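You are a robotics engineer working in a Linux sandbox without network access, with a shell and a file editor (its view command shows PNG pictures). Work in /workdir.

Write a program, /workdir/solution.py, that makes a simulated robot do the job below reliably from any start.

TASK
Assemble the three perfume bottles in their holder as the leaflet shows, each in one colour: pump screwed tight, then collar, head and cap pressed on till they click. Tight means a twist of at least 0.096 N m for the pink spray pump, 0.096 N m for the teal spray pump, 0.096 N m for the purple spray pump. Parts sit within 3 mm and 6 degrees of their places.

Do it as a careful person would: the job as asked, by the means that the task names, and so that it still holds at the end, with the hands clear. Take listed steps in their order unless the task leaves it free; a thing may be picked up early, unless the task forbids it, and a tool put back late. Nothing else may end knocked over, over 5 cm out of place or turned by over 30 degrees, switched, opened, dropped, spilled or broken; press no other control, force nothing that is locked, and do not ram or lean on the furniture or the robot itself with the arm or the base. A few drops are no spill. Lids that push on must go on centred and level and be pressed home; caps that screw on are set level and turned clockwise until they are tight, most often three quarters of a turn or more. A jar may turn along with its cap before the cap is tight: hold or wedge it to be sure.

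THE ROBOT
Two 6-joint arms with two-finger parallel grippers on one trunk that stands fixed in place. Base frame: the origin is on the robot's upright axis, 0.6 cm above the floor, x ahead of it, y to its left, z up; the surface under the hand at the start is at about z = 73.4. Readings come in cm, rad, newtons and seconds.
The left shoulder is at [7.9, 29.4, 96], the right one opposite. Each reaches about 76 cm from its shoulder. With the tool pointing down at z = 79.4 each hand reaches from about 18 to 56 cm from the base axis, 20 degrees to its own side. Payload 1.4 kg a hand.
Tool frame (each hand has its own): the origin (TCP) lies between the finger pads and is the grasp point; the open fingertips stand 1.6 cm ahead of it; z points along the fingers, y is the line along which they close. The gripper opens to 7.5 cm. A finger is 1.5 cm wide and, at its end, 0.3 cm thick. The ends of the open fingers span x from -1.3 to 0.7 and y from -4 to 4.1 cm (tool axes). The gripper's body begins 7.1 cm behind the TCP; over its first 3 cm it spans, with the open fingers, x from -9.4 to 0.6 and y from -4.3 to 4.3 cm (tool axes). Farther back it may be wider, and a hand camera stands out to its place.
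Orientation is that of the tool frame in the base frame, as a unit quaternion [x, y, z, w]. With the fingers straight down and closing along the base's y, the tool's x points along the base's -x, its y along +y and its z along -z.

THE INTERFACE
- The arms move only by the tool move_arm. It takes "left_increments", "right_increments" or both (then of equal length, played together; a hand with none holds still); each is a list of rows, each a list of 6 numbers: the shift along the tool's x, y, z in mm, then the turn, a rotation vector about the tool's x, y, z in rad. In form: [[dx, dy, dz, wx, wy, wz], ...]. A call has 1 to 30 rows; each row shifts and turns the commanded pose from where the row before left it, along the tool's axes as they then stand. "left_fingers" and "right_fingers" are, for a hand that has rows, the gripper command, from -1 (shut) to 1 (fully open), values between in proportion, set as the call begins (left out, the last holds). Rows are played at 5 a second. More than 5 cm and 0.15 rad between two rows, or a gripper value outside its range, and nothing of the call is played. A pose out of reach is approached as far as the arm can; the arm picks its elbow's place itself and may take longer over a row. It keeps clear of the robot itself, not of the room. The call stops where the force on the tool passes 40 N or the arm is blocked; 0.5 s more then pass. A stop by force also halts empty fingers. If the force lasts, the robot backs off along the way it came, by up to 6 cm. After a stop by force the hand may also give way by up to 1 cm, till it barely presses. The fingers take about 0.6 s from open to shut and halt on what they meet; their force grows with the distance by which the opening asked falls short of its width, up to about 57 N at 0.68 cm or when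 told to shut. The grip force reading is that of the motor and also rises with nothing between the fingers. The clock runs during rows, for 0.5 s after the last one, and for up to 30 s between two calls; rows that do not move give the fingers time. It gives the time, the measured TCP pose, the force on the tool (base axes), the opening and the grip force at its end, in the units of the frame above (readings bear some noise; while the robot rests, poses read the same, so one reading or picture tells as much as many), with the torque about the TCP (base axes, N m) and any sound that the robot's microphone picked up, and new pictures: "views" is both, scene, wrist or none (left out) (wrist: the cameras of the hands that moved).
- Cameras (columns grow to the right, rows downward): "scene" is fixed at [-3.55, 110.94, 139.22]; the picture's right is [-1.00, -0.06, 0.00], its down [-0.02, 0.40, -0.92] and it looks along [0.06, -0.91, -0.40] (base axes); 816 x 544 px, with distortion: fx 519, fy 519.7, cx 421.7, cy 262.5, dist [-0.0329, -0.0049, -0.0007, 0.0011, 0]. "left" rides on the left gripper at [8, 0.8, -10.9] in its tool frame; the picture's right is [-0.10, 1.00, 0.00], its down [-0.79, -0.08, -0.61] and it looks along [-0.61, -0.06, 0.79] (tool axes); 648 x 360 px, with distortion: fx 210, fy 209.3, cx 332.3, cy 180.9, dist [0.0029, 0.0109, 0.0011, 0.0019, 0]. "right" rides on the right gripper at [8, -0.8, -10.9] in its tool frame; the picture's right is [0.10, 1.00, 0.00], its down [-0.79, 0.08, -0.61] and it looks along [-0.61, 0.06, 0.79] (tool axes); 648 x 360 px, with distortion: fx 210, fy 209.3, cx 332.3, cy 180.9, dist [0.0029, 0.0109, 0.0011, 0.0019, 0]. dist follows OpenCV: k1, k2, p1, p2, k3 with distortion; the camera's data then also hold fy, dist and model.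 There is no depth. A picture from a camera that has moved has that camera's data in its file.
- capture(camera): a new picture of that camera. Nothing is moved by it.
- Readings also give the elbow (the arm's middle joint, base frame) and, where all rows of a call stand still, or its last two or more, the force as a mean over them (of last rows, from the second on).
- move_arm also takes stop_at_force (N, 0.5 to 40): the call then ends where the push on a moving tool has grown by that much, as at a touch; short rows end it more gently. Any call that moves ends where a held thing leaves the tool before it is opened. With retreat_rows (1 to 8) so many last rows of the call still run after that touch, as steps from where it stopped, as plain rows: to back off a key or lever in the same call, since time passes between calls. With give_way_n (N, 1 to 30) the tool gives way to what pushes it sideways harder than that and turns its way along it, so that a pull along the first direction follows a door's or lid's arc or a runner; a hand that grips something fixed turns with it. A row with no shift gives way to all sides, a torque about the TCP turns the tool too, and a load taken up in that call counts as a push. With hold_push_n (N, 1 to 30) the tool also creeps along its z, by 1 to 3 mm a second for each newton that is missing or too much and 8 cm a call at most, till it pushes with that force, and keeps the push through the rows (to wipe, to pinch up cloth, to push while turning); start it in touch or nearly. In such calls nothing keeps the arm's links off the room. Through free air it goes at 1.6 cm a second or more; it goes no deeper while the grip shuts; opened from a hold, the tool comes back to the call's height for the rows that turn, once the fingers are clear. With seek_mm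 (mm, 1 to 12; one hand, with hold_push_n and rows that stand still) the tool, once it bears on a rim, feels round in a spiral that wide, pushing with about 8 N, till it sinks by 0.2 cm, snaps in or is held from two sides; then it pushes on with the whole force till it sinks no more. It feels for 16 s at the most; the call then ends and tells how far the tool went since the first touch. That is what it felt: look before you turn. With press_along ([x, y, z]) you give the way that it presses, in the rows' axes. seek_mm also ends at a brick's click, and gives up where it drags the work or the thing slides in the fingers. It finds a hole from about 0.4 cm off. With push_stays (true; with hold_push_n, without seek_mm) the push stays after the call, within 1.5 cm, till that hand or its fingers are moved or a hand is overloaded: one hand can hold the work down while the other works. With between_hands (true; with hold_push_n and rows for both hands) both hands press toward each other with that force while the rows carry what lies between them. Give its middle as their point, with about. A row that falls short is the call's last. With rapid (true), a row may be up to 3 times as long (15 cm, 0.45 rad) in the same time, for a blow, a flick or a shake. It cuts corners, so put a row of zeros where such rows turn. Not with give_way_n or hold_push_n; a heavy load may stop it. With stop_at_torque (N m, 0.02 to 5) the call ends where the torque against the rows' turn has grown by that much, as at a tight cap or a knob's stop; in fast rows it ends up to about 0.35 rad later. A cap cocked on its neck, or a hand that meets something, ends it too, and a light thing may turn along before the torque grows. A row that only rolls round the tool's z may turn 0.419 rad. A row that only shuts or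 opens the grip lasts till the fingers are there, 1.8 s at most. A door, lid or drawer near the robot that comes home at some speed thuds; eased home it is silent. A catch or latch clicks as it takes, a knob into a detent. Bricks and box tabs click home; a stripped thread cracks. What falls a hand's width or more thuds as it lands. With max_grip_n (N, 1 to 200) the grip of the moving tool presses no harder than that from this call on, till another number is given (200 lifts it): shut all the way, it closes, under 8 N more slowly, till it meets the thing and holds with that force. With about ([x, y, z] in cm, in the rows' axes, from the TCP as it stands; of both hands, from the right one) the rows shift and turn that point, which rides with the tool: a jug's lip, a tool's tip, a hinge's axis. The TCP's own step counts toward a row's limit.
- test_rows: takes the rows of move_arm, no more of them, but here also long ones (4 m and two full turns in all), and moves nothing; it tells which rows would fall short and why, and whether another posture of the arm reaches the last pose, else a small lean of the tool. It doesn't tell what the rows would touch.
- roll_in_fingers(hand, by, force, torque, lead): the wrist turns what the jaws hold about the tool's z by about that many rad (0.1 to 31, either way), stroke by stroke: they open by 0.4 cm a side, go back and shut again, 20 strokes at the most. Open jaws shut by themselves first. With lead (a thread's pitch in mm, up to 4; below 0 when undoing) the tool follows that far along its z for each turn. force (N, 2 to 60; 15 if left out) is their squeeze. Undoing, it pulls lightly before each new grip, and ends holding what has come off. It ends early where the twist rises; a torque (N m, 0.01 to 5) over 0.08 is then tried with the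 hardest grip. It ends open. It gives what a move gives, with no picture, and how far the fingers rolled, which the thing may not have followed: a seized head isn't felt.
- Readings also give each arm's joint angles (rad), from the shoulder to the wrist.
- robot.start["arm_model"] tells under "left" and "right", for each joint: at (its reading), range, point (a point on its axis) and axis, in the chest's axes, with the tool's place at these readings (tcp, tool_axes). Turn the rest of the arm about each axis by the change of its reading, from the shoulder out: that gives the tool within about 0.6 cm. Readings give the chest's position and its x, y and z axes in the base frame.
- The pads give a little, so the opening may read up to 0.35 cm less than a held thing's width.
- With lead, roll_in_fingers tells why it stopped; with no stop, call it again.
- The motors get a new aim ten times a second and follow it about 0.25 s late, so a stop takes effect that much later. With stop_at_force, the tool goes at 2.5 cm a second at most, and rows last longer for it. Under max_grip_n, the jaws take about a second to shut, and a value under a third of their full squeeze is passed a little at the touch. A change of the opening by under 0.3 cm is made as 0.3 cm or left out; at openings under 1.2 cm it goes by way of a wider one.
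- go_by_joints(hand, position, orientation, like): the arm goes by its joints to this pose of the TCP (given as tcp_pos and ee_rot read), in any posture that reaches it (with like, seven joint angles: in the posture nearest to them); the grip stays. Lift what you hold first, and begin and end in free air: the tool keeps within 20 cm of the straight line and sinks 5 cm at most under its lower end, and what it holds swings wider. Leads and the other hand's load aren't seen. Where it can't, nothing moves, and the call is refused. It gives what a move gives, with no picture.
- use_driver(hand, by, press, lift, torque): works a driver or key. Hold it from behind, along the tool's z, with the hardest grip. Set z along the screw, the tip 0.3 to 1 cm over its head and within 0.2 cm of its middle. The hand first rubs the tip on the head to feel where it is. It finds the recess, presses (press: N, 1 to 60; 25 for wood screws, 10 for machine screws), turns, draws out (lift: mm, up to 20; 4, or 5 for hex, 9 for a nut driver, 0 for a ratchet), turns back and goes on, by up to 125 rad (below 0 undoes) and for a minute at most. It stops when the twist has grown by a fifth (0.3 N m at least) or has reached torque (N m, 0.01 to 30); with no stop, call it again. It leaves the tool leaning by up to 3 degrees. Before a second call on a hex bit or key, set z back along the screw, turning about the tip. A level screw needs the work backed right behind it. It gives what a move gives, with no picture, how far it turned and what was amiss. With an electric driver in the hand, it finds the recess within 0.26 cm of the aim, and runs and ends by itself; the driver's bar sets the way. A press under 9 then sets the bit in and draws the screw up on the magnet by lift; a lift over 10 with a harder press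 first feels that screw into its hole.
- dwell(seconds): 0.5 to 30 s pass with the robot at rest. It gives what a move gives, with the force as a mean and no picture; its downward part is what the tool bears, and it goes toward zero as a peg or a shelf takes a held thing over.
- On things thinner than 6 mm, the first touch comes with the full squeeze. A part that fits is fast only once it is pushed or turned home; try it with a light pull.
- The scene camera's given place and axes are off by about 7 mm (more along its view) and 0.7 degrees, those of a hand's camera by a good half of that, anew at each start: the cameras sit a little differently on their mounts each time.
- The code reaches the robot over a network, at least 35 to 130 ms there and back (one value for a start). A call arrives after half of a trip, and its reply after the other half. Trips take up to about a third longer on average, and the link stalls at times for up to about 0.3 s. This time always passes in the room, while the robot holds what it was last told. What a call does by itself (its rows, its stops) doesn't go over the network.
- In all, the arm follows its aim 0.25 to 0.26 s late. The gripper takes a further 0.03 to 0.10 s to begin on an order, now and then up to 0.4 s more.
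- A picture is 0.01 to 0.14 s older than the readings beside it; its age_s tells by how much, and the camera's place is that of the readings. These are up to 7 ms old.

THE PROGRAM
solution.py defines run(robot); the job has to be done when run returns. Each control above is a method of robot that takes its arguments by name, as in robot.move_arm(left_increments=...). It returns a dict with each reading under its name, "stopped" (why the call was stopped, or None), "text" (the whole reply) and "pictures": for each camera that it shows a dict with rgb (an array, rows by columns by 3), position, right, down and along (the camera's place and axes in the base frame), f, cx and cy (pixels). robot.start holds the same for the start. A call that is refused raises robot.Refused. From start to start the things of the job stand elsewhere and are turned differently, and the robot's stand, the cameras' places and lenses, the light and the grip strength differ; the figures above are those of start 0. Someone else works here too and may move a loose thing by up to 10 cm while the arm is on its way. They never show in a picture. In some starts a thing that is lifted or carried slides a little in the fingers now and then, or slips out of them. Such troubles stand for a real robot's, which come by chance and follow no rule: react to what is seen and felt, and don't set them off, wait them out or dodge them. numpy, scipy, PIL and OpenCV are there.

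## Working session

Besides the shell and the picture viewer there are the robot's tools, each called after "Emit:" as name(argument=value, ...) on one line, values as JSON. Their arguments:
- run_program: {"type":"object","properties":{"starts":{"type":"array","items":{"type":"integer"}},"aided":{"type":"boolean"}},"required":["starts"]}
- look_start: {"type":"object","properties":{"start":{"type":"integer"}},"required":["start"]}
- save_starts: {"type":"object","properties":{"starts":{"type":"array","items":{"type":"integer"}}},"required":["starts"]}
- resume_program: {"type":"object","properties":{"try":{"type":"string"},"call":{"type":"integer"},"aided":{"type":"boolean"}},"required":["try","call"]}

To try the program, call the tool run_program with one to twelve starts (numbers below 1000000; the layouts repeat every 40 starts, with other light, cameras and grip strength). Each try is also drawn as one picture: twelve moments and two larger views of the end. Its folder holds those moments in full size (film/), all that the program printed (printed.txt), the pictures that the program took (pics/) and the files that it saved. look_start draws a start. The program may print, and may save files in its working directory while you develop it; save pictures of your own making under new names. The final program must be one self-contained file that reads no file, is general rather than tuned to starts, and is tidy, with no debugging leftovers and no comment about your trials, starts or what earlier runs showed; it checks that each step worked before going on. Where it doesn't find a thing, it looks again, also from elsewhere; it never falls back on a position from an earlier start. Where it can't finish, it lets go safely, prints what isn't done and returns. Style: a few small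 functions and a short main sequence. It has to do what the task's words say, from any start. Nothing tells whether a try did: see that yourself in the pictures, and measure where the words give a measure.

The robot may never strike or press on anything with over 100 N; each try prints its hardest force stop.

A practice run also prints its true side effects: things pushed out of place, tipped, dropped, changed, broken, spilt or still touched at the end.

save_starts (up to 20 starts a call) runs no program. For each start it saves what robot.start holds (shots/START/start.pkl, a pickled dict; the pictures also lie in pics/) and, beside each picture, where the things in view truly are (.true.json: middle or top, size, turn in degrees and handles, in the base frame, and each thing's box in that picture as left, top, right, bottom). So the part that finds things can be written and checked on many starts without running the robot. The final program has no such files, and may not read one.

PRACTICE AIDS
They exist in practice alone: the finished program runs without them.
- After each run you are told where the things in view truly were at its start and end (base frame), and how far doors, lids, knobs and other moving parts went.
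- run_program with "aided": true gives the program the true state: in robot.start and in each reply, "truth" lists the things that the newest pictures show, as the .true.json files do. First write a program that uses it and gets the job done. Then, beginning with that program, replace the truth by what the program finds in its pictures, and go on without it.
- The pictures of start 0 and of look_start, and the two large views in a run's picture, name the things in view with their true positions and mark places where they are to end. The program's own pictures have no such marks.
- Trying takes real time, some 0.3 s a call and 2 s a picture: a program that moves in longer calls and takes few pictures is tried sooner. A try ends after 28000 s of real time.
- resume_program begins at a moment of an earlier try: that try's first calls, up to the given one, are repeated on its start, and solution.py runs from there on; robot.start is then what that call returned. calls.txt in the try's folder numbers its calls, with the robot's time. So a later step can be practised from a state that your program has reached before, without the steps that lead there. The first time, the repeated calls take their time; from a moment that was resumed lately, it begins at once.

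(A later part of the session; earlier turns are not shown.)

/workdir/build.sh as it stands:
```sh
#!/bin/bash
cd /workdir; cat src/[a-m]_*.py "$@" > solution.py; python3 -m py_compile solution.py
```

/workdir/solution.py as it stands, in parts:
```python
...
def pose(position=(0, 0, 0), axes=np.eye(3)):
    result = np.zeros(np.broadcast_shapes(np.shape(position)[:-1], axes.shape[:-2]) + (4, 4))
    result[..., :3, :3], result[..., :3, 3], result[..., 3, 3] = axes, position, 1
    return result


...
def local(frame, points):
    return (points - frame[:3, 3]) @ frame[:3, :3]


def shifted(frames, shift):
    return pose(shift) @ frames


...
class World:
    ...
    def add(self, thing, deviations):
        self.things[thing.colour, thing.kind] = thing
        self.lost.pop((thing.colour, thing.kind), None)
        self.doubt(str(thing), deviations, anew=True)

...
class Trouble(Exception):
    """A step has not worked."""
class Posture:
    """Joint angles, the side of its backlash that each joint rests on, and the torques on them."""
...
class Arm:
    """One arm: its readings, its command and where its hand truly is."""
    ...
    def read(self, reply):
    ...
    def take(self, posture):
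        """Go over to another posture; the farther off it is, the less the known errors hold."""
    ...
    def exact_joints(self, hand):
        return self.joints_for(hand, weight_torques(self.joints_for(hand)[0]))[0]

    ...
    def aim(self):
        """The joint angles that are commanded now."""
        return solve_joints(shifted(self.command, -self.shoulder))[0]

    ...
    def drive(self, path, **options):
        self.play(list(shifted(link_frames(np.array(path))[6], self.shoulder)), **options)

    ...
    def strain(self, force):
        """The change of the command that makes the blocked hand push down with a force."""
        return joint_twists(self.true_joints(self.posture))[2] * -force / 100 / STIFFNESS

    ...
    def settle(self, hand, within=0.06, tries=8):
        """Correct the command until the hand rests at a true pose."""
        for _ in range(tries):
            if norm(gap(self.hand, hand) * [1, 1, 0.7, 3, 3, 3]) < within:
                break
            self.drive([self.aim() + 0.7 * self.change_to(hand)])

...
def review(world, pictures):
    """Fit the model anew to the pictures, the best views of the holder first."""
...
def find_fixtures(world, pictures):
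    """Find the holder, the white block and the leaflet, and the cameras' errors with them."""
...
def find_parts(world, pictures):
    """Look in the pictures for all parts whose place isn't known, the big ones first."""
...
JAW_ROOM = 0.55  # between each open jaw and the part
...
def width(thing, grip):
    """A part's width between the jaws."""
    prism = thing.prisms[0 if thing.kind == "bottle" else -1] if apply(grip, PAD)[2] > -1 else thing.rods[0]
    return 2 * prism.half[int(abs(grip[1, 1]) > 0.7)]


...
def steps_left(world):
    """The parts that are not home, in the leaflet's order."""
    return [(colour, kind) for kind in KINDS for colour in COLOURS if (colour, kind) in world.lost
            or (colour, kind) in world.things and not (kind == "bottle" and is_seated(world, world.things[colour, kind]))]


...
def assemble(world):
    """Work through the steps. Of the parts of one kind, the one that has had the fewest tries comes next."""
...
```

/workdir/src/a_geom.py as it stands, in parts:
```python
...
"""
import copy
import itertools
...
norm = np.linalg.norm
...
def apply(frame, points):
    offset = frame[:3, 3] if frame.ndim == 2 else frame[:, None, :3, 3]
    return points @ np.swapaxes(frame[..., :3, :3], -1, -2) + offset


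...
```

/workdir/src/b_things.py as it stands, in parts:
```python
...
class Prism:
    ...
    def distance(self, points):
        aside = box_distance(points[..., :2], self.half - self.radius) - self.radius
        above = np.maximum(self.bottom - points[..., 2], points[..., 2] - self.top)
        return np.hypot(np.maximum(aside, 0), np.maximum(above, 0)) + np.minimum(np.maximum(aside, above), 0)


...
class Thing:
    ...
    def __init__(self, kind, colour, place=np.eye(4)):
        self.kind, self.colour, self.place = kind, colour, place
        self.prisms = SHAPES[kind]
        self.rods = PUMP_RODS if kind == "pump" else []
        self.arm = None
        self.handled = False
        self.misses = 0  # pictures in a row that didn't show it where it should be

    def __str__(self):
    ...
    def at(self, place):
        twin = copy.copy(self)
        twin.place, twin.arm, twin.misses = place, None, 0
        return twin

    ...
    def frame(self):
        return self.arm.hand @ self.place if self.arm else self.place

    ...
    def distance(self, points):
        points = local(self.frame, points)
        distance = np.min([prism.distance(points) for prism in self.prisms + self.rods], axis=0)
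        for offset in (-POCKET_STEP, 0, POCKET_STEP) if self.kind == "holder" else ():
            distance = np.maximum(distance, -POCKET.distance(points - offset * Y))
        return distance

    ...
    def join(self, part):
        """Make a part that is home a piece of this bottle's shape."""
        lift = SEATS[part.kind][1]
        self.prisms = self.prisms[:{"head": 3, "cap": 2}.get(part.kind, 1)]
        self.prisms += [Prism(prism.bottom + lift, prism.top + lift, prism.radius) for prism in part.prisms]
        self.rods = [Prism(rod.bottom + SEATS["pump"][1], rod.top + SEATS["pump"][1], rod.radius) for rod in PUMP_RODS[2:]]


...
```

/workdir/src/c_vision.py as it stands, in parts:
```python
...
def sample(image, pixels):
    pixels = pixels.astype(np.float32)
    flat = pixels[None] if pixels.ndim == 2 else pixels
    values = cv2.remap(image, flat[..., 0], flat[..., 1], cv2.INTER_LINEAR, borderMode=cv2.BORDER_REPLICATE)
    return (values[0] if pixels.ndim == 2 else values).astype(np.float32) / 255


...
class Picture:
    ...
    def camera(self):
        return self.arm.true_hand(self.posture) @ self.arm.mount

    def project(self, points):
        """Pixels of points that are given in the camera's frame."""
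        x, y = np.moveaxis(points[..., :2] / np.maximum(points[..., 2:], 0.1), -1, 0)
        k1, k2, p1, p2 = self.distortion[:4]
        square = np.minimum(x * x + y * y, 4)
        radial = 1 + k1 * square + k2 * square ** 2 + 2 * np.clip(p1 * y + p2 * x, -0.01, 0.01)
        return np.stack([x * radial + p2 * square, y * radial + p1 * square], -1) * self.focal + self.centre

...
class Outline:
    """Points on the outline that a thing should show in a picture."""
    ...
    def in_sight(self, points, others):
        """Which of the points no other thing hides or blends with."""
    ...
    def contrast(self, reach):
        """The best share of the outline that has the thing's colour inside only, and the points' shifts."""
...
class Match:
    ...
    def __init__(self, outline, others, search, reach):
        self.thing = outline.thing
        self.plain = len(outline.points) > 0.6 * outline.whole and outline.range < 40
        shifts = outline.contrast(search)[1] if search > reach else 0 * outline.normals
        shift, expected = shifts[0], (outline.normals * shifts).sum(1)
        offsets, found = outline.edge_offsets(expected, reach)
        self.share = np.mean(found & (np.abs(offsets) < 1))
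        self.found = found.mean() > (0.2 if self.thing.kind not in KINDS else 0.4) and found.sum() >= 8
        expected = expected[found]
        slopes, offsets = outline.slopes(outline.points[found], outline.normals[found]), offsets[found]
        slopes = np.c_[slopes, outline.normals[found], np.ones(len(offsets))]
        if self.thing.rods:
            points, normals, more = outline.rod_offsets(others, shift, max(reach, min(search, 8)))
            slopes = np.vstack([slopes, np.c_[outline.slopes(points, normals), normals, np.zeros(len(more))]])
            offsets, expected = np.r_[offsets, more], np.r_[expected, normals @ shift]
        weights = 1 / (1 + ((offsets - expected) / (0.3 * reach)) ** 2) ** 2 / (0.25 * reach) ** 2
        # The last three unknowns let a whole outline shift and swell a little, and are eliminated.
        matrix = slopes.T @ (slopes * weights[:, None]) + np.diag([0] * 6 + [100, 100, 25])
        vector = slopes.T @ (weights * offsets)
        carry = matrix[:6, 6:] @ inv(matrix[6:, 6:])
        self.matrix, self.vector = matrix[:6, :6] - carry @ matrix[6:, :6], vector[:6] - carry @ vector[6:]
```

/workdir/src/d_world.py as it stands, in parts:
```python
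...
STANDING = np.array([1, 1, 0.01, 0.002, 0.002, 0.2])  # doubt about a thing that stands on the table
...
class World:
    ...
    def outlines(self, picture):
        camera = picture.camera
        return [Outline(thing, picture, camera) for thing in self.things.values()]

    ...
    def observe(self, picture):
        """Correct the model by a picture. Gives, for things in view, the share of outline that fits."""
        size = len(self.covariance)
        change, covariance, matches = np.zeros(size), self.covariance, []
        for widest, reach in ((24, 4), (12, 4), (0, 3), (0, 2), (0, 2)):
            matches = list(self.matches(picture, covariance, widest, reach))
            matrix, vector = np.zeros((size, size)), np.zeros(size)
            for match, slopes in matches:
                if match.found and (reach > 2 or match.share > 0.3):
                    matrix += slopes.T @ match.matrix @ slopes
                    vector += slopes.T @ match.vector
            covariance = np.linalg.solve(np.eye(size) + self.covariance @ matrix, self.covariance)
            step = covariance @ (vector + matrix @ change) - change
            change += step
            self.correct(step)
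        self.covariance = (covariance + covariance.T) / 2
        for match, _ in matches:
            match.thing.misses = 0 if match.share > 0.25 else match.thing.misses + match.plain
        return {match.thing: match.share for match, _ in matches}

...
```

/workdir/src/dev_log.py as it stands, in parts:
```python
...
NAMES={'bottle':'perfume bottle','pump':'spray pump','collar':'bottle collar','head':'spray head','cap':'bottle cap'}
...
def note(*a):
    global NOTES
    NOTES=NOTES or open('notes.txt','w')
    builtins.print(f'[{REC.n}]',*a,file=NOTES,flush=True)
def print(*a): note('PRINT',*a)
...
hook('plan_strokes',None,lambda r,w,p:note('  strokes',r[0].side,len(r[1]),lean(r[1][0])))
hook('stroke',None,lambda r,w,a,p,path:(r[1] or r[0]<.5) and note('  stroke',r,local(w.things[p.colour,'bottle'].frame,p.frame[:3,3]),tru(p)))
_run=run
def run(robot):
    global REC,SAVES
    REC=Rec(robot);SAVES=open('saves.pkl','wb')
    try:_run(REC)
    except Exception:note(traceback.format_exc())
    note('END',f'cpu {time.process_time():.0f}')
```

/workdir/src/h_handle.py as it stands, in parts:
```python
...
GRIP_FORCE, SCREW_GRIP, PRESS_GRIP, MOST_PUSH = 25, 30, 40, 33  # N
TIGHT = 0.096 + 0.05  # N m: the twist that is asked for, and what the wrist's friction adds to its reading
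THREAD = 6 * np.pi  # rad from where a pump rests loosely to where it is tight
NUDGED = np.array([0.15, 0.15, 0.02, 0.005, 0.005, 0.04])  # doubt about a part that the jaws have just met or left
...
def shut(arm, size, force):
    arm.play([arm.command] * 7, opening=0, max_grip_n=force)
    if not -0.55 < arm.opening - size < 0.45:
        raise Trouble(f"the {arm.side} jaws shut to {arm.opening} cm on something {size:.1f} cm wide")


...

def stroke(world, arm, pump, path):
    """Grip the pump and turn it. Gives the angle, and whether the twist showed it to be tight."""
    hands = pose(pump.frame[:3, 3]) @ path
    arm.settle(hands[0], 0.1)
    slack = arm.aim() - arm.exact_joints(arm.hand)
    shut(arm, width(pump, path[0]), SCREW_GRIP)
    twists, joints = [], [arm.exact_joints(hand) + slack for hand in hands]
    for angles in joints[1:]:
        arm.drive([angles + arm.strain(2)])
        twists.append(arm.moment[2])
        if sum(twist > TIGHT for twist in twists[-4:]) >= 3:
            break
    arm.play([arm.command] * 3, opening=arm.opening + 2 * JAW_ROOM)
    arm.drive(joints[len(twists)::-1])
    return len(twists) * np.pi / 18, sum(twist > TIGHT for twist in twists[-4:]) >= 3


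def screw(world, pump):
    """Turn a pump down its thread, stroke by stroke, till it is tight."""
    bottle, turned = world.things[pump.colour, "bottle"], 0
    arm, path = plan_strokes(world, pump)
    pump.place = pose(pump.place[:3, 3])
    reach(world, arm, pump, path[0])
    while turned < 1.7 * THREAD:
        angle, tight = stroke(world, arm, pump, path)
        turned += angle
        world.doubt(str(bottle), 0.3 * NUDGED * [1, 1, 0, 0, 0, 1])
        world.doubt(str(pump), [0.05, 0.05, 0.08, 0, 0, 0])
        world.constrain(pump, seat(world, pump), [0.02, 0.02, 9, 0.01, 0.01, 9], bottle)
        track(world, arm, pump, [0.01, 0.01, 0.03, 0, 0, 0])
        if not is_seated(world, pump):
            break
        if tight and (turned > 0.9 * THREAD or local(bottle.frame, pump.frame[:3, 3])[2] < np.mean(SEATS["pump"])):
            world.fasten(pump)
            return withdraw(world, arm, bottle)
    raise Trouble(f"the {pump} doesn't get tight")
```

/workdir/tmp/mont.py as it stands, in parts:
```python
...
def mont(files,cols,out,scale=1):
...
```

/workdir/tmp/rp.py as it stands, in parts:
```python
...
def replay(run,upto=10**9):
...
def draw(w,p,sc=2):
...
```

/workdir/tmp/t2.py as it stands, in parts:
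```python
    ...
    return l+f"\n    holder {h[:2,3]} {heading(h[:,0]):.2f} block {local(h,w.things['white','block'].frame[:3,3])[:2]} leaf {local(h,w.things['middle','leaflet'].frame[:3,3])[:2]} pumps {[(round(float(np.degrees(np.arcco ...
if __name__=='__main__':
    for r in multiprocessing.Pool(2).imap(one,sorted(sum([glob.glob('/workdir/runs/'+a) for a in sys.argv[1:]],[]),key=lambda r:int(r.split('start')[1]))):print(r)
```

```bash
cd /workdir && sed -i 's/^import copy/import collections\nimport copy/' src/a_geom.py && ./build.sh src/dev_log.py; python3 -m pyflakes solution.py 2>&1 | head; cat > tmp/names.py <<'EOF'
import ast,builtins,sys,symtable
src=open('/workdir/solution.py').read();top=symtable.symtable(src,'s','exec');G={s.get_name() for s in top.get_symbols() if s.is_assigned() or s.is_imported() or s.is_namespace()};used=set()
def walk(t):
    for s in t.get_symbols():
        if s.is_referenced() and (s.is_global() or t is top):
            used.add(s.get_name())
            if s.get_name() not in G and not hasattr(builtins,s.get_name()) and s.get_name() not in('REC','SAVES'):print('undefined',s.get_name(),t.get_name())
    for c in t.get_children():walk(c)
walk(top);print('unused',G-used-{'run','functools'})
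EOF
python3 tmp/names.py
```

```text
python3.13: No module named pyflakes
unused {'CORNERS'}
```

Emit:
run_program(starts=[2], aided=true)

```text
start 2: the program ran to its end; ended at 2021 s after 1744 calls; force stops 0; side effects: none; picture: runs/022_start2/film.png
truly, at the start (base frame, cm): pink perfume bottle middle [22.6, 12.3, 77.3], turned -91.0 degrees; teal perfume bottle middle [28.0, 37.2, 77.3], turned 146.0 degrees; purple perfume bottle middle [41.5, 36.4, 77.3], turned -109.0 degrees; pink spray pump middle [27.8, -4.5, 75.2], turned 5.0 degrees; pink bottle collar middle [19.5, -4.2, 75.0], turned 81.0 degrees; pink spray head middle [30.9, 29.3, 74.8], turned 42.0 degrees; pink bottle cap middle [39.2, 17.6, 76.0], turned -38.0 degrees; teal spray pump middle [24.1, -13.1, 75.2], turned -94.0 degrees; teal bottle collar middle [28.6, 6.4, 75.0], turned 91.0 degrees; teal spray head middle [22.4, 20.9, 74.8], turned -130.0 degrees; teal bottle cap middle [43.3, 7.0, 76.0], turned -157.0 degrees; purple spray pump middle [22.7, -26.8, 75.2], turned -49.0 degrees; purple bottle collar middle [43.0, -16.1, 75.0], turned 101.0 degrees; purple spray head middle [38.1, 25.5, 74.8], turned -20.0 degrees; purple bottle cap middle [43.0, 1.4, 76.0], turned -9.0 degrees; perfume bottles leaflet middle [62.0, -6.1, 87.4], turned -96.0 degrees
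truly, at the end (base frame, cm): pink perfume bottle middle [36.7, 9.4, 77.9], turned -94.0 degrees; teal perfume bottle middle [36.3, 0.9, 77.9], turned 87.0 degrees; purple perfume bottle middle [35.9, -7.6, 77.9], turned -94.0 degrees; pink bottle collar middle [36.7, 9.4, 80.8], turned -96.0 degrees; pink bottle cap middle [36.7, 9.4, 82.1], turned -49.0 degrees; teal bottle collar middle [36.3, 0.9, 80.8], turned 99.0 degrees; teal bottle cap middle [36.3, 0.9, 82.1], turned -179.0 degrees; purple spray pump middle [35.9, -7.6, 79.1], turned -170.0 degrees; purple bottle collar middle [35.9, -7.6, 80.8], turned 115.0 degrees; purple spray head middle [35.9, -7.6, 82.5], turned -65.0 degrees; purple bottle cap middle [35.9, -7.6, 82.1], turned -15.0 degrees; pink gift box lid flap middle [35.4, 45.4, 74.3], turned to 0.0 degrees (shut 90.0, open 0.0); pink gift box right lid wing middle [26.1, 54.0, 74.3], turned to 0.0 degrees (shut 90.0, open 0.0); pink gift box lid middle [35.8, 53.8, 74.3], turned to -0.0 degrees (shut 90.0, open 0.0); pink gift box left lid wing middle [45.5, 53.0, 74.3], turned to 0.0 degrees (shut 90.0, open 0.0); pink gift box right back ear middle [25.4, 63.4, 74.3], turned to 0.0 degrees (shut 90.0, open 0.0)
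truly, parts that move: pink gift box lid flap turns from 90 (shut) to 0 (open) degrees: 0 at the start, 0 to 0 on the way, 0 at the end; pink gift box right lid wing turns from 90 (shut) to 0 (open) degrees: 0 at the start, 0 to 0 on the way, 0 at the end; pink gift box left lid wing turns from 90 (shut) to 0 (open) degrees: 0 at the start, 0 to 0 on the way, 0 at the end; pink gift box lid turns from 90 (shut) to 0 (open) degrees: -0 at the start, -0 to -0 on the way, -0 at the end; pink gift box right back ear turns from 90 (shut) to 0 (open) degrees: 0 at the start, 0 to 0 on the way, 0 at the end
```

```bash
cd /workdir; cat $(ls -d runs/* | tail -1)/notes.txt | cut -c1-170 | head -150
```

```text
[42] SEARCH pink bottle
[47] ADVANCE pink bottle [22.18 12.17  3.1 ] up 1.00 cpu 15
[47]   plan pink bottle 6.8 left seat lean 0 rel 0 w 3.36
[63]   picked 3.39 21.5 [-0.08  0.   -0.   -0.   -0.01  0.  ]
[106]   lower False [ 0.06 -0.07  0.09 -0.   -0.   -0.  ] T [36.7, 9.3, 77.9] tilt 1
[113] ADVANCE teal bottle [27.69 37.21  3.11] up 1.00 cpu 17
[113]   plan teal bottle 6.8 left seat lean 6 rel 6 w 4.16
[128]   picked 4.17 21.0 [-0.13 -0.02  0.01  0.   -0.02 -0.  ]
[168]   lower False [ 0.06 -0.03  0.02 -0.   -0.    0.  ] T [36.3, 0.8, 77.9] tilt 1
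[175] ADVANCE purple bottle [41.24 36.35  3.12] up 1.00 cpu 19
[175]   plan purple bottle 6.7 left seat lean 12 rel 12 w 4.16
[196]   picked 4.17 21.3 [-0.07 -0.02 -0.01  0.01 -0.02  0.01]
[235]   lower False [ 0.04  0.03  0.17 -0.   -0.    0.  ] T [35.9, -7.6, 78.1] tilt 2
[242] ADVANCE pink pump [28.98 -4.52  1.13] up 0.01 cpu 21
[242]   plan pink pump 6.0 left [30.88 21.    1.02] lean 6 rel 96 w 2.06
[265]   picked 1.99 20.7 [ 0.06  0.01  0.15 -0.01  0.   -0.  ]
[284]   lower False [ 0.03 -0.03  0.1  -0.    0.   -0.  ] T [-6.  11.1] top 1.7 yaw -48.0 tilt 89 btilt 0
[291] ADVANCE pink pump [31.52 21.59  0.97] up 0.00 cpu 24
[291]   plan pink pump 5.7 left seat lean -30 rel 60 w 2.06
[312]   picked 2.01 21.2 [-0.2  -0.02 -0.01  0.01 -0.01 -0.01]
[336]   lower True [-0.01 -0.12  3.97  0.   -0.   -0.01] T [ 0.  -0.1] top 12.1 yaw -175.0 tilt 1 btilt 0
[369]   lower False [ 0.13  0.04  0.   -0.   -0.01  0.  ] T [0. 0.] top 8.2 yaw -175.0 tilt 0 btilt 0
[376] ADVANCE pink pump [36.33  9.17  7.13] up 1.00 cpu 27
[376]   strokes left 16 0
[556]   stroke (0.8726646259971648, np.True_) [-0.    0.    5.48] T [0. 0.] top 7.6 yaw -177.0 tilt 0 btilt 0
[563] ADVANCE teal pump [ 22.19 -14.07   1.05] up 0.00 cpu 30
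[563]   plan teal pump 5.2 left [30.88 21.01  1.04] lean 18 rel 108 w 0.3
[584]   picked 0.16 28.1 [-0.09  0.03 -0.03 -0.    0.   -0.  ]
[606]   lower False [ 0.1  -0.09 -0.37 -0.   -0.01 -0.  ] T [-5.4 19.4] top 1.9 yaw -64.0 tilt 85 btilt 0
[613] ADVANCE teal pump [31.53 21.48  1.1 ] up 0.00 cpu 33
[613]   plan teal pump 5.9 left seat lean -30 rel 60 w 2.06
[635]   picked 2.01 21.1 [-0.07 -0.    0.05 -0.   -0.01  0.01]
[677]   lower True [ 0.01  0.03  3.93 -0.   -0.   -0.  ] T [0.1 0. ] top 12.2 yaw 155.0 tilt 2 btilt 0
[712]   lower False [ 0.09 -0.02  0.06 -0.01 -0.01  0.  ] T [0. 0.] top 8.2 yaw 155.0 tilt 1 btilt 1
[719] ADVANCE teal pump [35.81  0.7   7.13] up 1.00 cpu 36
[719]   strokes left 16 6
[895]   stroke (0.6981317007977318, np.True_) [-0.    0.    5.29] T [0. 0.] top 7.6 yaw 155.0 tilt 0 btilt 0
[902] ADVANCE purple pump [ 23.24 -28.18   1.04] up -0.01 cpu 39
[902]   plan purple pump 5.8 right seat lean -30 rel 60 w 2.06
[922]   picked 2.02 26.1 [ 0.12  0.02 -0.07  0.    0.   -0.  ]
[950]   lower True [-0.03 -0.05  3.9  -0.    0.   -0.  ] T [0.1 0. ] top 12.0 yaw -170.0 tilt 0 btilt 0
[975]   lower False [ 0.14  0.04  0.02  0.01 -0.02 -0.01] T [0.1 0. ] top 8.4 yaw -170.0 tilt 3 btilt 3
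[982] ADVANCE purple pump [35.38 -7.86  7.11] up 1.00 cpu 42
[982]   strokes right 16 0
[1170]   stroke (0.6981317007977318, np.True_) [-0.   -0.    5.52] T [0. 0.] top 7.6 yaw -170.0 tilt 0 btilt 0
[1177] ADVANCE pink collar [19.06 -4.26  0.83] up 1.00 cpu 45
[1177]   plan pink collar 6.0 left seat lean -30 rel -30 w 2.8
[1194]   picked 2.6 21.7 [-0.01 -0.   -0.03 -0.   -0.01  0.01]
[1223]   lower False [ 0.03  0.02  0.12  0.   -0.    0.  ] T [-0.1  0. ] top 7.0 yaw -96.0 tilt 0 btilt 0
[1229]   ! {'heard': 'snap'} 
[1230]   press True 2.58 T [0. 0.] top 6.9 yaw -96.0 tilt 0 btilt 0
[1236] ADVANCE teal collar [28.19  6.24  0.83] up 1.00 cpu 47
[1236]   plan teal collar 6.9 left seat lean 12 rel 12 w 2.8
[1252]   picked 2.55 21.3 [ 0.08 -0.01  0.01  0.    0.   -0.  ]
[1286]   lower False [-0.03 -0.05  0.02 -0.    0.   -0.  ] T [ 0.  -0.1] top 7.0 yaw 98.0 tilt 0 btilt 0
[1290]   ! {'heard': 'snap'} 
[1291]   press True 2.54 T [0. 0.] top 6.9 yaw 98.0 tilt 0 btilt 0
[1297] ADVANCE purple collar [ 42.49 -16.27   0.81] up 1.00 cpu 49
[1297]   plan purple collar 7.0 right seat lean 6 rel 6 w 2.8
[1315]   picked 2.58 26.8 [-0.18  0.02 -0.04 -0.   -0.01  0.  ]
[1365]   lower False [-0.06 -0.02  0.53 -0.    0.    0.  ] T [ 0.  -0.1] top 7.6 yaw 116.0 tilt 1 btilt 0
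[1369]   ! {'heard': 'snap'} 
[1370]   press True 2.58 T [0. 0.] top 6.9 yaw 115.0 tilt 0 btilt 0
[1376] ADVANCE pink head [30.54 29.25  0.63] up 1.00 cpu 51
[1376]   plan pink head 7.0 left seat lean 6 rel 6 w 1.36
[1391]   picked 1.3 21.8 [ 0.02 -0.    0.12  0.   -0.   -0.  ]
[1421]   lower False [ 0.05 -0.06 -0.01 -0.01 -0.01 -0.  ] T [ 0.  -0.1] top 8.9 yaw 13.0 tilt 1 btilt 0
[1428]   ! {'heard': 'snap'} 
[1429]   press True 1.29 T [0. 0.] top 8.3 yaw 13.0 tilt 0 btilt 0
[1435] ADVANCE teal head [21.97 20.84  0.62] up 1.00 cpu 54
[1435]   plan teal head 6.8 right seat lean 18 rel 18 w 1.36
[1457]   picked 1.31 23.4 [-0.07  0.03 -0.07  0.    0.    0.  ]
[1484]   lower False [ 0.02 -0.03  0.11  0.    0.   -0.  ] T [-0.1 -0.1] top 9.0 yaw -168.0 tilt 0 btilt 0
[1491]   ! {'heard': 'snap'} 
[1492]   press True 1.3 T [0. 0.] top 8.4 yaw -168.0 tilt 0 btilt 1
[1498] ADVANCE purple head [37.7  25.37  0.65] up 1.00 cpu 56
[1498]   plan purple head 6.8 left seat lean 18 rel 18 w 1.36
[1514]   picked 1.3 24.3 [ 0.06 -0.   -0.01  0.    0.    0.  ]
[1540]   lower False [ 0.01 -0.03 -0.   -0.01 -0.01  0.  ] T [ 0.  -0.1] top 8.9 yaw -66.0 tilt 1 btilt 0
[1546]   ! {'heard': 'snap'} 
[1547]   press True 1.29 T [0. 0.] top 8.3 yaw -65.0 tilt 1 btilt 0
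[1553] ADVANCE pink cap [38.79 17.49  1.8 ] up 1.00 cpu 58
[1553]   plan pink cap 7.0 left seat lean 6 rel 6 w 3.28
[1568]   picked 3.18 25.8 [-0.15 -0.    0.03  0.   -0.    0.01]
[1603]   lower False [ 0.02 -0.   -0.07 -0.   -0.    0.  ] T [ 0.  -0.1] top 9.2 yaw -49.0 tilt 0 btilt 0
[1609]   ! {'heard': 'snap'} 
[1610]   press True 3.18 T [0. 0.] top 9.1 yaw -49.0 tilt 0 btilt 0
[1616] ADVANCE teal cap [42.85  6.88  1.79] up 1.00 cpu 61
[1616]   plan teal cap 6.9 left seat lean 12 rel 12 w 3.28
[1633]   picked 3.18 21.0 [ 0.1  -0.   -0.12  0.   -0.   -0.  ]
[1658]   lower False [ 0.01 -0.04 -0.   -0.   -0.   -0.  ] T [ 0.  -0.1] top 9.2 yaw -179.0 tilt 0 btilt 0
[1663]   ! {'heard': 'snap'} 
[1664]   press True 3.16 T [0. 0.] top 9.1 yaw -179.0 tilt 0 btilt 0
[1670] ADVANCE purple cap [42.61  1.23  1.79] up 1.00 cpu 63
[1670]   plan purple cap 6.9 right seat lean 12 rel 12 w 3.28
[1692]   picked 3.17 20.8 [-0.16  0.02  0.26  0.    0.    0.01]
[1729]   lower False [ 0.05  0.   -0.17  0.   -0.   -0.  ] T [-0.1 -0.1] top 9.2 yaw -15.0 tilt 0 btilt 0
[1734]   ! {'heard': 'snap'} 
[1735]   press True 3.17 T [0. 0.] top 9.1 yaw -15.0 tilt 0 btilt 0
[1744] PRINT All three bottles are assembled.
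[1744] END cpu 65
```

```bash
cd /workdir && python3 - <<'EOF'
def sub(f,a,b):
    s=open('/workdir/src/'+f).read();assert s.count(a)==1,(f,a,s.count(a));open('/workdir/src/'+f,'w').write(s.replace(a,b))
sub('c_vision.py','''        shifts = outline.contrast(search)[1] if''','''        self.filled = sample(outline.picture.masks[self.thing.colour], outline.pixels - 2.5 * outline.normals).mean()
        shifts = outline.contrast(search)[1] if''')
sub('d_world.py','0 if match.share > 0.25 else','0 if match.filled > 0.25 else')
sub('b_things.py','''        self.handled = False
''','''        self.handled = False
        self.turned = 0  # how far it has been screwed on
''')
sub('h_handle.py','''    bottle, turned = world.things[pump.colour, "bottle"], 0
''','''    bottle = world.things[pump.colour, "bottle"]
''')
sub('h_handle.py','''    while turned < 1.7 * THREAD:
        angle, tight = stroke(world, arm, pump, path)
        turned += angle
''','''    for _ in range(int(1.5 * THREAD / STROKE_STEP / (len(path) - 1))):
        tight = stroke(arm, pump, path)
''')
sub('h_handle.py','(turned > 0.9 * THREAD or','(pump.turned > 0.9 * THREAD or')
s=open('src/h_handle.py').read()
i,j=s.index('def stroke('),s.index('def screw(')
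s=s[:i]+'''def stroke(arm, pump, path):
    """Grip the pump, turn it, let go and turn back. Tells whether the twist showed it to be tight."""
    hands = pose(pump.frame[:3, 3]) @ path
    arm.settle(hands[0], 0.1)
    slack = arm.aim() - arm.exact_joints(arm.hand)
    joints = np.array([arm.exact_joints(hand) + slack for hand in hands])
    shut(arm, width(pump, path[0]), SCREW_GRIP)
    done, hard = 1, []
    while done < len(joints) and sum(hard[-4:]) < 3:
        steps = joints[done:done + (1 if any(hard[-2:]) else 4)]
        arm.drive(steps + arm.strain(2))
        hard.append(arm.moment[2] > TIGHT)
        done += len(steps)
        pump.turned += len(steps) * STROKE_STEP
    arm.play([arm.command] * 3, opening=arm.opening + 2 * JAW_ROOM)
    arm.drive(joints[:done][::-1])
    return sum(hard[-4:]) >= 3


'''+s[j:]
s=s.replace('THREAD = 6','STROKE_STEP = np.pi / 18\nTHREAD = 6')
open('src/h_handle.py','w').write(s)
sub('dev_log.py',"lambda r,w,a,p,path:(r[1] or r[0]<.5) and note('  stroke',r,local(w.things","lambda r,a,p,path:(r or p.turned>21) and note('  stroke',r,round(p.turned,1),local(a.world.things")
EOF
cat > tmp/dry.py <<'EOF'
from rp import *
import solution as S,multiprocessing,traceback,os,pickle
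def world(run):
    w,P,T=replay(run,45 if '020_' in run else 43);w.overview=P=P[:20]
    find_fixtures(w,P);find_parts(w,P);review(w,P);review(w,P)
    for (c,k),t in list(w.lost.items()):
        x=T.get(c+' '+NAMES[k])
        if x and k!='pump':w.add(t.at(pose([x['centre'][0]-.3,x['centre'][1],0])),STANDING*.01)
    return w
def one(run):
    out=[];s=run.split('start')[1];t0=time.time()
    w=world(run)
    def play(a,commands,opening=None,**k):
        a.command=a.reading=commands[-1];a.squeeze=0
        if opening is not None:a.opening=opening
        a.take(Posture(a.aim(),np.zeros(6)))
    Arm.play=play;Arm.look=lambda a:{}
    for a in w.arms:a.command=a.reading
    S.shut=lambda a,size,f:setattr(a,'opening',size)
    def lower(a,goal,rim,depth):a.settle(shifted(goal,max(depth,0)*Z),.01);return depth>0
    S.lower=lower;S.press=lambda a:True;S.print=lambda x:out.append('!'+x[20:])
    def search(w,c,k):raise Trouble('lost '+c+k)
    S.search=search
    lean=lambda h:round(float(np.degrees(np.arctan2(-h[2,0],-h[2,2]))))
    pm,ps,ca=S.plan_move,S.plan_strokes,S.carry
    def plan_move(w,t,aside=False):
        r=pm(w,t,aside)
        if not r[0] or r[0].score<6 or not r[1]: out.append(f"{t.colour[:2]}-{t.kind[:4]}:"+(f"{r[0].score:.1f}{r[0].arm.side[0]}{lean(t.frame@r[0].grip)}{'t' if width(t,r[0].grip)<1 else ''}>{lean(r[0].grip) if r[1] else 'T'}" if r[0] else 'NONE'))
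        return r
    def plan_strokes(w,p):r=ps(w,p);out.append(f"S{len(r[1])}/{lean(r[1][0])}");return r
    S.plan_move,S.plan_strokes=plan_move,plan_strokes
    try:S.assemble(w)
    except Exception:out.append(traceback.format_exc())
    o=[x for i,x in enumerate(out) if out[:i].count(x)<2 or x[0]=='S']
    return f"{s} left {len(steps_left(w))} {time.time()-t0:.0f}s "+' '.join(o)
if __name__=='__main__':
    for r in multiprocessing.Pool(2,maxtasksperchild=1).imap(one,sorted(sum([glob.glob('/workdir/runs/'+a) for a in sys.argv[1:]],[]),key=lambda r:int(r.split('start')[1]))):print(r,flush=True)
EOF
export OMP_NUM_THREADS=1; ./build.sh && python3 tmp/dry.py '020_*'
```

```text
0 left 12 36s te-pump:5.1l0t>T pi-pump:6.8r6>T pi-pump:5.7l-30>60 S16/6 !the pink pump doesn't get tight. te-pump:5.1r36>-54 S14/18 !the teal pump doesn't get tight. S14/18 !the teal pump doesn't get tight. pu-pump:5.7l-24>66 S14/18 !the purple pump doesn't get tight. S14/18 !the purple pump doesn't get tight. S16/6 !the pink pump doesn't get tight. S16/6 S16/6 S14/18 S14/18 S14/18 S14/18 S14/18 S14/18 S16/6 S16/6 S16/6 S14/18 S14/18 S14/18 S14/18 S14/18 S14/18 S16/6 S16/6 S16/6 S14/18 S14/18 S14/18 S14/18 S14/18 S14/18
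1 left 12 34s pu-pump:3.9r11t>T pi-pump:4.2r24>-66 S16/12 !the pink pump doesn't get tight. S16/12 !the pink pump doesn't get tight. te-pump:5.1l-24>66 S14/24 !the teal pump doesn't get tight. S13/24 !the teal pump doesn't get tight. pu-pump:5.7r-24>66 S15/12 !the purple pump doesn't get tight. S15/12 !the purple pump doesn't get tight. S16/12 S16/12 S16/12 S13/24 S13/24 S13/24 S15/12 S15/12 S15/12 S16/12 S16/12 S16/12 S13/24 S13/24 S13/24 S15/12 S15/12 S15/12 S16/12 S16/12 S16/12 S13/24 S13/24 S13/24 S15/12 S15/12 S15/12
2 left 12 35s pi-pump:5.9l12>T pi-pump:5.7l-30>60 S16/0 !the pink pump doesn't get tight. te-pump:5.2l18t>T te-pump:5.9l-30>60 S16/6 !the teal pump doesn't get tight. pu-pump:5.8r-30>60 S16/0 !the purple pump doesn't get tight. S16/0 !the purple pump doesn't get tight. S16/6 !the pink pump doesn't get tight. S16/6 S16/6 S16/6 !the teal pump doesn't get tight. S16/6 S16/6 S16/0 S16/0 S16/0 S16/6 S16/6 S16/6 S16/6 S16/6 S16/6 S16/0 S16/0 S16/0 S16/6 S16/6 S16/6 S16/6 S16/6 S16/6 S16/0 S16/0 S16/0
3 left 13 28s pi-bott:5.1l42>42 pi-pump:5.7r-31>60 S11/30 !the pink pump doesn't get tight. S11/30 !the pink pump doesn't get tight. te-pump:5.7r-30>60 S13/24 !the teal pump doesn't get tight. S13/24 !the teal pump doesn't get tight. pu-pump:3.9r42t>T pu-pump:5.8l-30>60 S16/12 !the purple pump doesn't get tight. S11/30 S11/30 S11/30 S13/24 S13/24 S13/24 S16/12 !the purple pump doesn't get tight. S14/18 S16/12 S11/30 S11/30 S11/30 S13/24 S13/24 S13/24 S16/12 S14/18 S16/12 S11/30 S11/30 pi-bott:NONE pi-pump:NONE !there is no room for the jaws. pi-bott:NONE pi-pump:NONE !there is no room for the jaws.
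4 left 14 35s te-bott:4.7l30>30 pu-bott:5.9r42>42 pi-pump:5.0l24>-66 S12/24 !the pink pump doesn't get tight. S12/24 !the pink pump doesn't get tight. te-pump:5.7r-30>60 S9/36 !the teal pump doesn't get tight. S9/36 !the teal pump doesn't get tight. pu-pump:NONE te-coll:6.1r42>T pu-pump:NONE pi-head:6.9r12>T te-cap:6.5r30>T S12/24 S12/24 S12/24 S9/36 S9/36 S9/36 !there is no room for the jaws. !there is no room for the jaws. S12/24 S12/24 S12/24 S9/36 S9/36 S9/36 pi-bott:NONE pi-bott:NONE te-bott:NONE te-bott:NONE pu-bott:5.9l48>48
5 left 12 29s pi-pump:4.9r-24>66 S16/6 !the pink pump doesn't get tight. S16/6 !the pink pump doesn't get tight. te-pump:5.2r-24>66 S16/0 !the teal pump doesn't get tight. S16/0 !the teal pump doesn't get tight. pu-pump:5.4r36>-54 S16/0 !the purple pump doesn't get tight. S16/0 !the purple pump doesn't get tight. S16/6 S16/6 S16/6 S16/0 S16/0 S16/0 S16/0 S16/0 S16/0 S16/6 S16/6 S16/6 S16/0 S16/0 S16/0 S16/0 S16/0 S16/0 S16/6 S16/6 S16/6 S16/0 S16/0 S16/0 S16/0 S16/0 S16/0
6 left 15 32s pi-pump:5.9r-24>66 S13/24 !the pink pump doesn't get tight. S13/24 !the pink pump doesn't get tight. te-pump:4.5r-24>66 S11/24 !the teal pump doesn't get tight. S11/24 !the teal pump doesn't get tight. pu-pump:5.6r6t>T pu-pump:5.8l-30>60 S14/18 !the purple pump doesn't get tight. S13/24 S13/24 S13/24 S11/24 S11/24 S11/24 S14/18 !the purple pump doesn't get tight. S14/18 S14/18 S13/24 S13/24 S13/24 S11/24 S11/24 S11/24 S14/18 S14/18 S14/18 S13/24 S13/24 S13/24 S11/24 pi-bott:NONE !there is no room for the jaws. te-bott:NONE !there is no room for the jaws. te-bott:NONE pu-bott:NONE pu-bott:NONE pi-bott:NONE
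7 left 13 35s pi-bott:5.8l42>42 pi-pump:NONE te-coll:5.8r48>T pi-pump:NONE !there is no room for the jaws. !there is no room for the jaws. te-pump:6.8l0>T te-pump:5.8l-30>60 S13/24 !the teal pump doesn't get tight. pu-pump:5.8l18>T pu-pump:5.8l-30>60 S12/30 !the purple pump doesn't get tight. S13/24 !the teal pump doesn't get tight. S13/24 S13/24 S12/30 !the purple pump doesn't get tight. S12/30 S12/30 S13/24 S13/24 S13/24 S12/30 S12/30 S12/30 S13/24 S13/24 S12/30 te-pump:5.9l60>T S12/30 te-bott:NONE te-bott:NONE
8 left 12 29s pi-pump:5.5l42>-48 S16/6 !the pink pump doesn't get tight. S16/6 !the pink pump doesn't get tight. te-pump:5.8l-30>60 S16/12 !the teal pump doesn't get tight. S16/12 !the teal pump doesn't get tight. pu-pump:7.0l0>T pu-pump:5.7r-24>66 S13/24 !the purple pump doesn't get tight. S16/6 S16/6 S16/6 S16/12 S16/12 S16/12 S13/24 !the purple pump doesn't get tight. S13/24 S13/24 S16/6 S16/6 S16/6 S16/12 S16/12 S16/12 S13/24 S13/24 S13/24 S16/6 S16/6 S16/6 S16/12 S16/12 S16/12 S13/24 S13/24 S13/24
9 left 13 34s pi-pump:6.9l0>T pi-pump:5.8r-30>60 S16/6 !the pink pump doesn't get tight. te-pump:5.4r-30>60 S13/18 !the teal pump doesn't get tight. S13/18 !the teal pump doesn't get tight. pu-pump:NONE !there is no room for the jaws. pu-pump:NONE !there is no room for the jaws. S16/6 !the pink pump doesn't get tight. S16/6 S16/6 S13/24 S13/18 S13/18 S16/6 S16/6 S16/6 S13/24 S13/18 S13/18 S16/6 S16/6 S16/6 te-pump:NONE te-pump:NONE te-bott:6.8r18>T te-bott:NONE te-bott:NONE
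10 left 13 30s pi-pump:5.4r36>-54 S13/18 !the pink pump doesn't get tight. S13/18 !the pink pump doesn't get tight. te-pump:7.0r6>T te-pump:5.5l-24>66 S15/12 !the teal pump doesn't get tight. pu-pump:5.7r-24>66 S16/6 !the purple pump doesn't get tight. S16/6 !the purple pump doesn't get tight. S14/18 S14/18 S14/18 S15/12 !the teal pump doesn't get tight. S15/12 S15/12 S16/6 S16/6 S16/6 S14/18 S14/18 S14/18 S15/12 S15/12 S15/12 S16/6 S16/6 S16/6 S14/18 S14/18 S14/18 S15/12 pi-bott:NONE !there is no room for the jaws. pi-bott:NONE !there is no room for the jaws.
11 left 12 31s pi-pump:5.0l-24>66 S16/0 !the pink pump doesn't get tight. S16/0 !the pink pump doesn't get tight. te-pump:6.8l-12>T te-pump:5.6l42>-48 S16/6 !the teal pump doesn't get tight. pu-pump:5.2l-30>60 S16/6 !the purple pump doesn't get tight. S16/12 !the purple pump doesn't get tight. S16/0 S16/0 S16/0 S16/6 !the teal pump doesn't get tight. S16/6 S16/6 S16/12 S16/12 S16/12 S16/0 S16/0 S16/0 S16/6 S16/6 S16/6 S16/12 S16/12 S16/12 S16/0 S16/0 S16/0 S16/6 S16/6 S16/6 S16/12 S16/12 S16/12
```

```bash
cd /workdir && export OMP_NUM_THREADS=1 && sed -i 's/    S.search=search/    S.search=search;S.stroke=lambda a,p,path:setattr(p,"turned",20) or True/' tmp/dry.py && cat > tmp/t5.py <<'EOF'
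from dry import *
ims=[]
for s,c,k in eval(sys.argv[1]):
    w=world(sorted(glob.glob(f'/workdir/runs/*_start{s}'))[-1]);t=w.things[c,k];h=w.things['pale','holder'].frame
    print(s,t,t.middle,t.frame[:3,2],'in holder',local(h,t.middle),t.frame[:3,2]@h[:3,:3],{str(o):round(float(o.distance(t.middle)),1) for o in w.things.values() if o.distance(t.middle)<8})
    p=min((p for p in w.overview if len((o:=Outline(t,p,p.camera)).points) and o.in_sight(o.points,w.outlines(p)).mean()>.5),key=lambda p:norm(p.camera[:3,3]-t.middle))
    im=draw(w,p,3)
    for o in w.things.values():
        if o.kind in('leaflet','block'):
            q=local(p.camera,apply(o.frame,o.prisms[0].corners[:64]))
            if q[:,2].min()>1:
                q=((p.project(q)+.5)*3).astype(np.int32);cv2.polylines(im,[q[:32],q[32:]],True,(255,0,0))
    c=p.project(local(p.camera,t.middle))*3;ims.append(cv2.warpAffine(im,np.array([[1,0,250-c[0]],[0,1,200-c[1]]]),(500,400)))
mont(ims,3,'/workdir/tmp/a.png')
EOF
python3 tmp/t5.py "[(4,'purple','pump'),(7,'pink','pump'),(9,'purple','pump'),(0,'pink','collar'),(0,'teal','pump'),(1,'purple','pump')]"
```

```text
4 purple pump [ 59.07 -19.85   1.04] [-0.93  0.36 -0.03] in holder [-14.61 -18.55   0.92] [-0.38  0.92 -0.03] {'white block': 2.1, 'purple pump': -0.7, 'pink head': 5.5}
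7 pink pump [ 68.66 -12.95   1.25] [ 0.99 -0.15  0.02] in holder [ 16.12 -23.29   1.28] [ 0.95 -0.31  0.03] {'teal collar': 7.5, 'pink pump': -0.7}
9 purple pump [ 50.12 -14.48   1.1 ] [0.95 0.3  0.  ] in holder [  4.4  -15.66   1.12] [0.99 0.11 0.01] {'pale holder': 3.3, 'white block': 1.6, 'purple pump': -0.7}
0 pink collar [ 66.46 -20.99   0.82] [ 0. -0.  1.] in holder [ 20.52 -28.43   0.79] [-0. -0.  1.] {'middle leaflet': 5.3, 'pink collar': -0.8}
0 teal pump [47.52  6.    1.17] [ 0.74  0.11 -0.67] in holder [5.1  0.71 1.19] [ 0.75  0.02 -0.67] {'pale holder': 1.6, 'teal bottle': 1.5, 'teal pump': -0.7}
1 purple pump [44.38 10.28  1.86] [ 0.67  0.71 -0.22] in holder [-0.21  8.21  1.87] [ 0.61  0.76 -0.22] {'pale holder': 1.3, 'pink cap': 4.7, 'purple pump': -0.7, 'teal head': 5.8}
```

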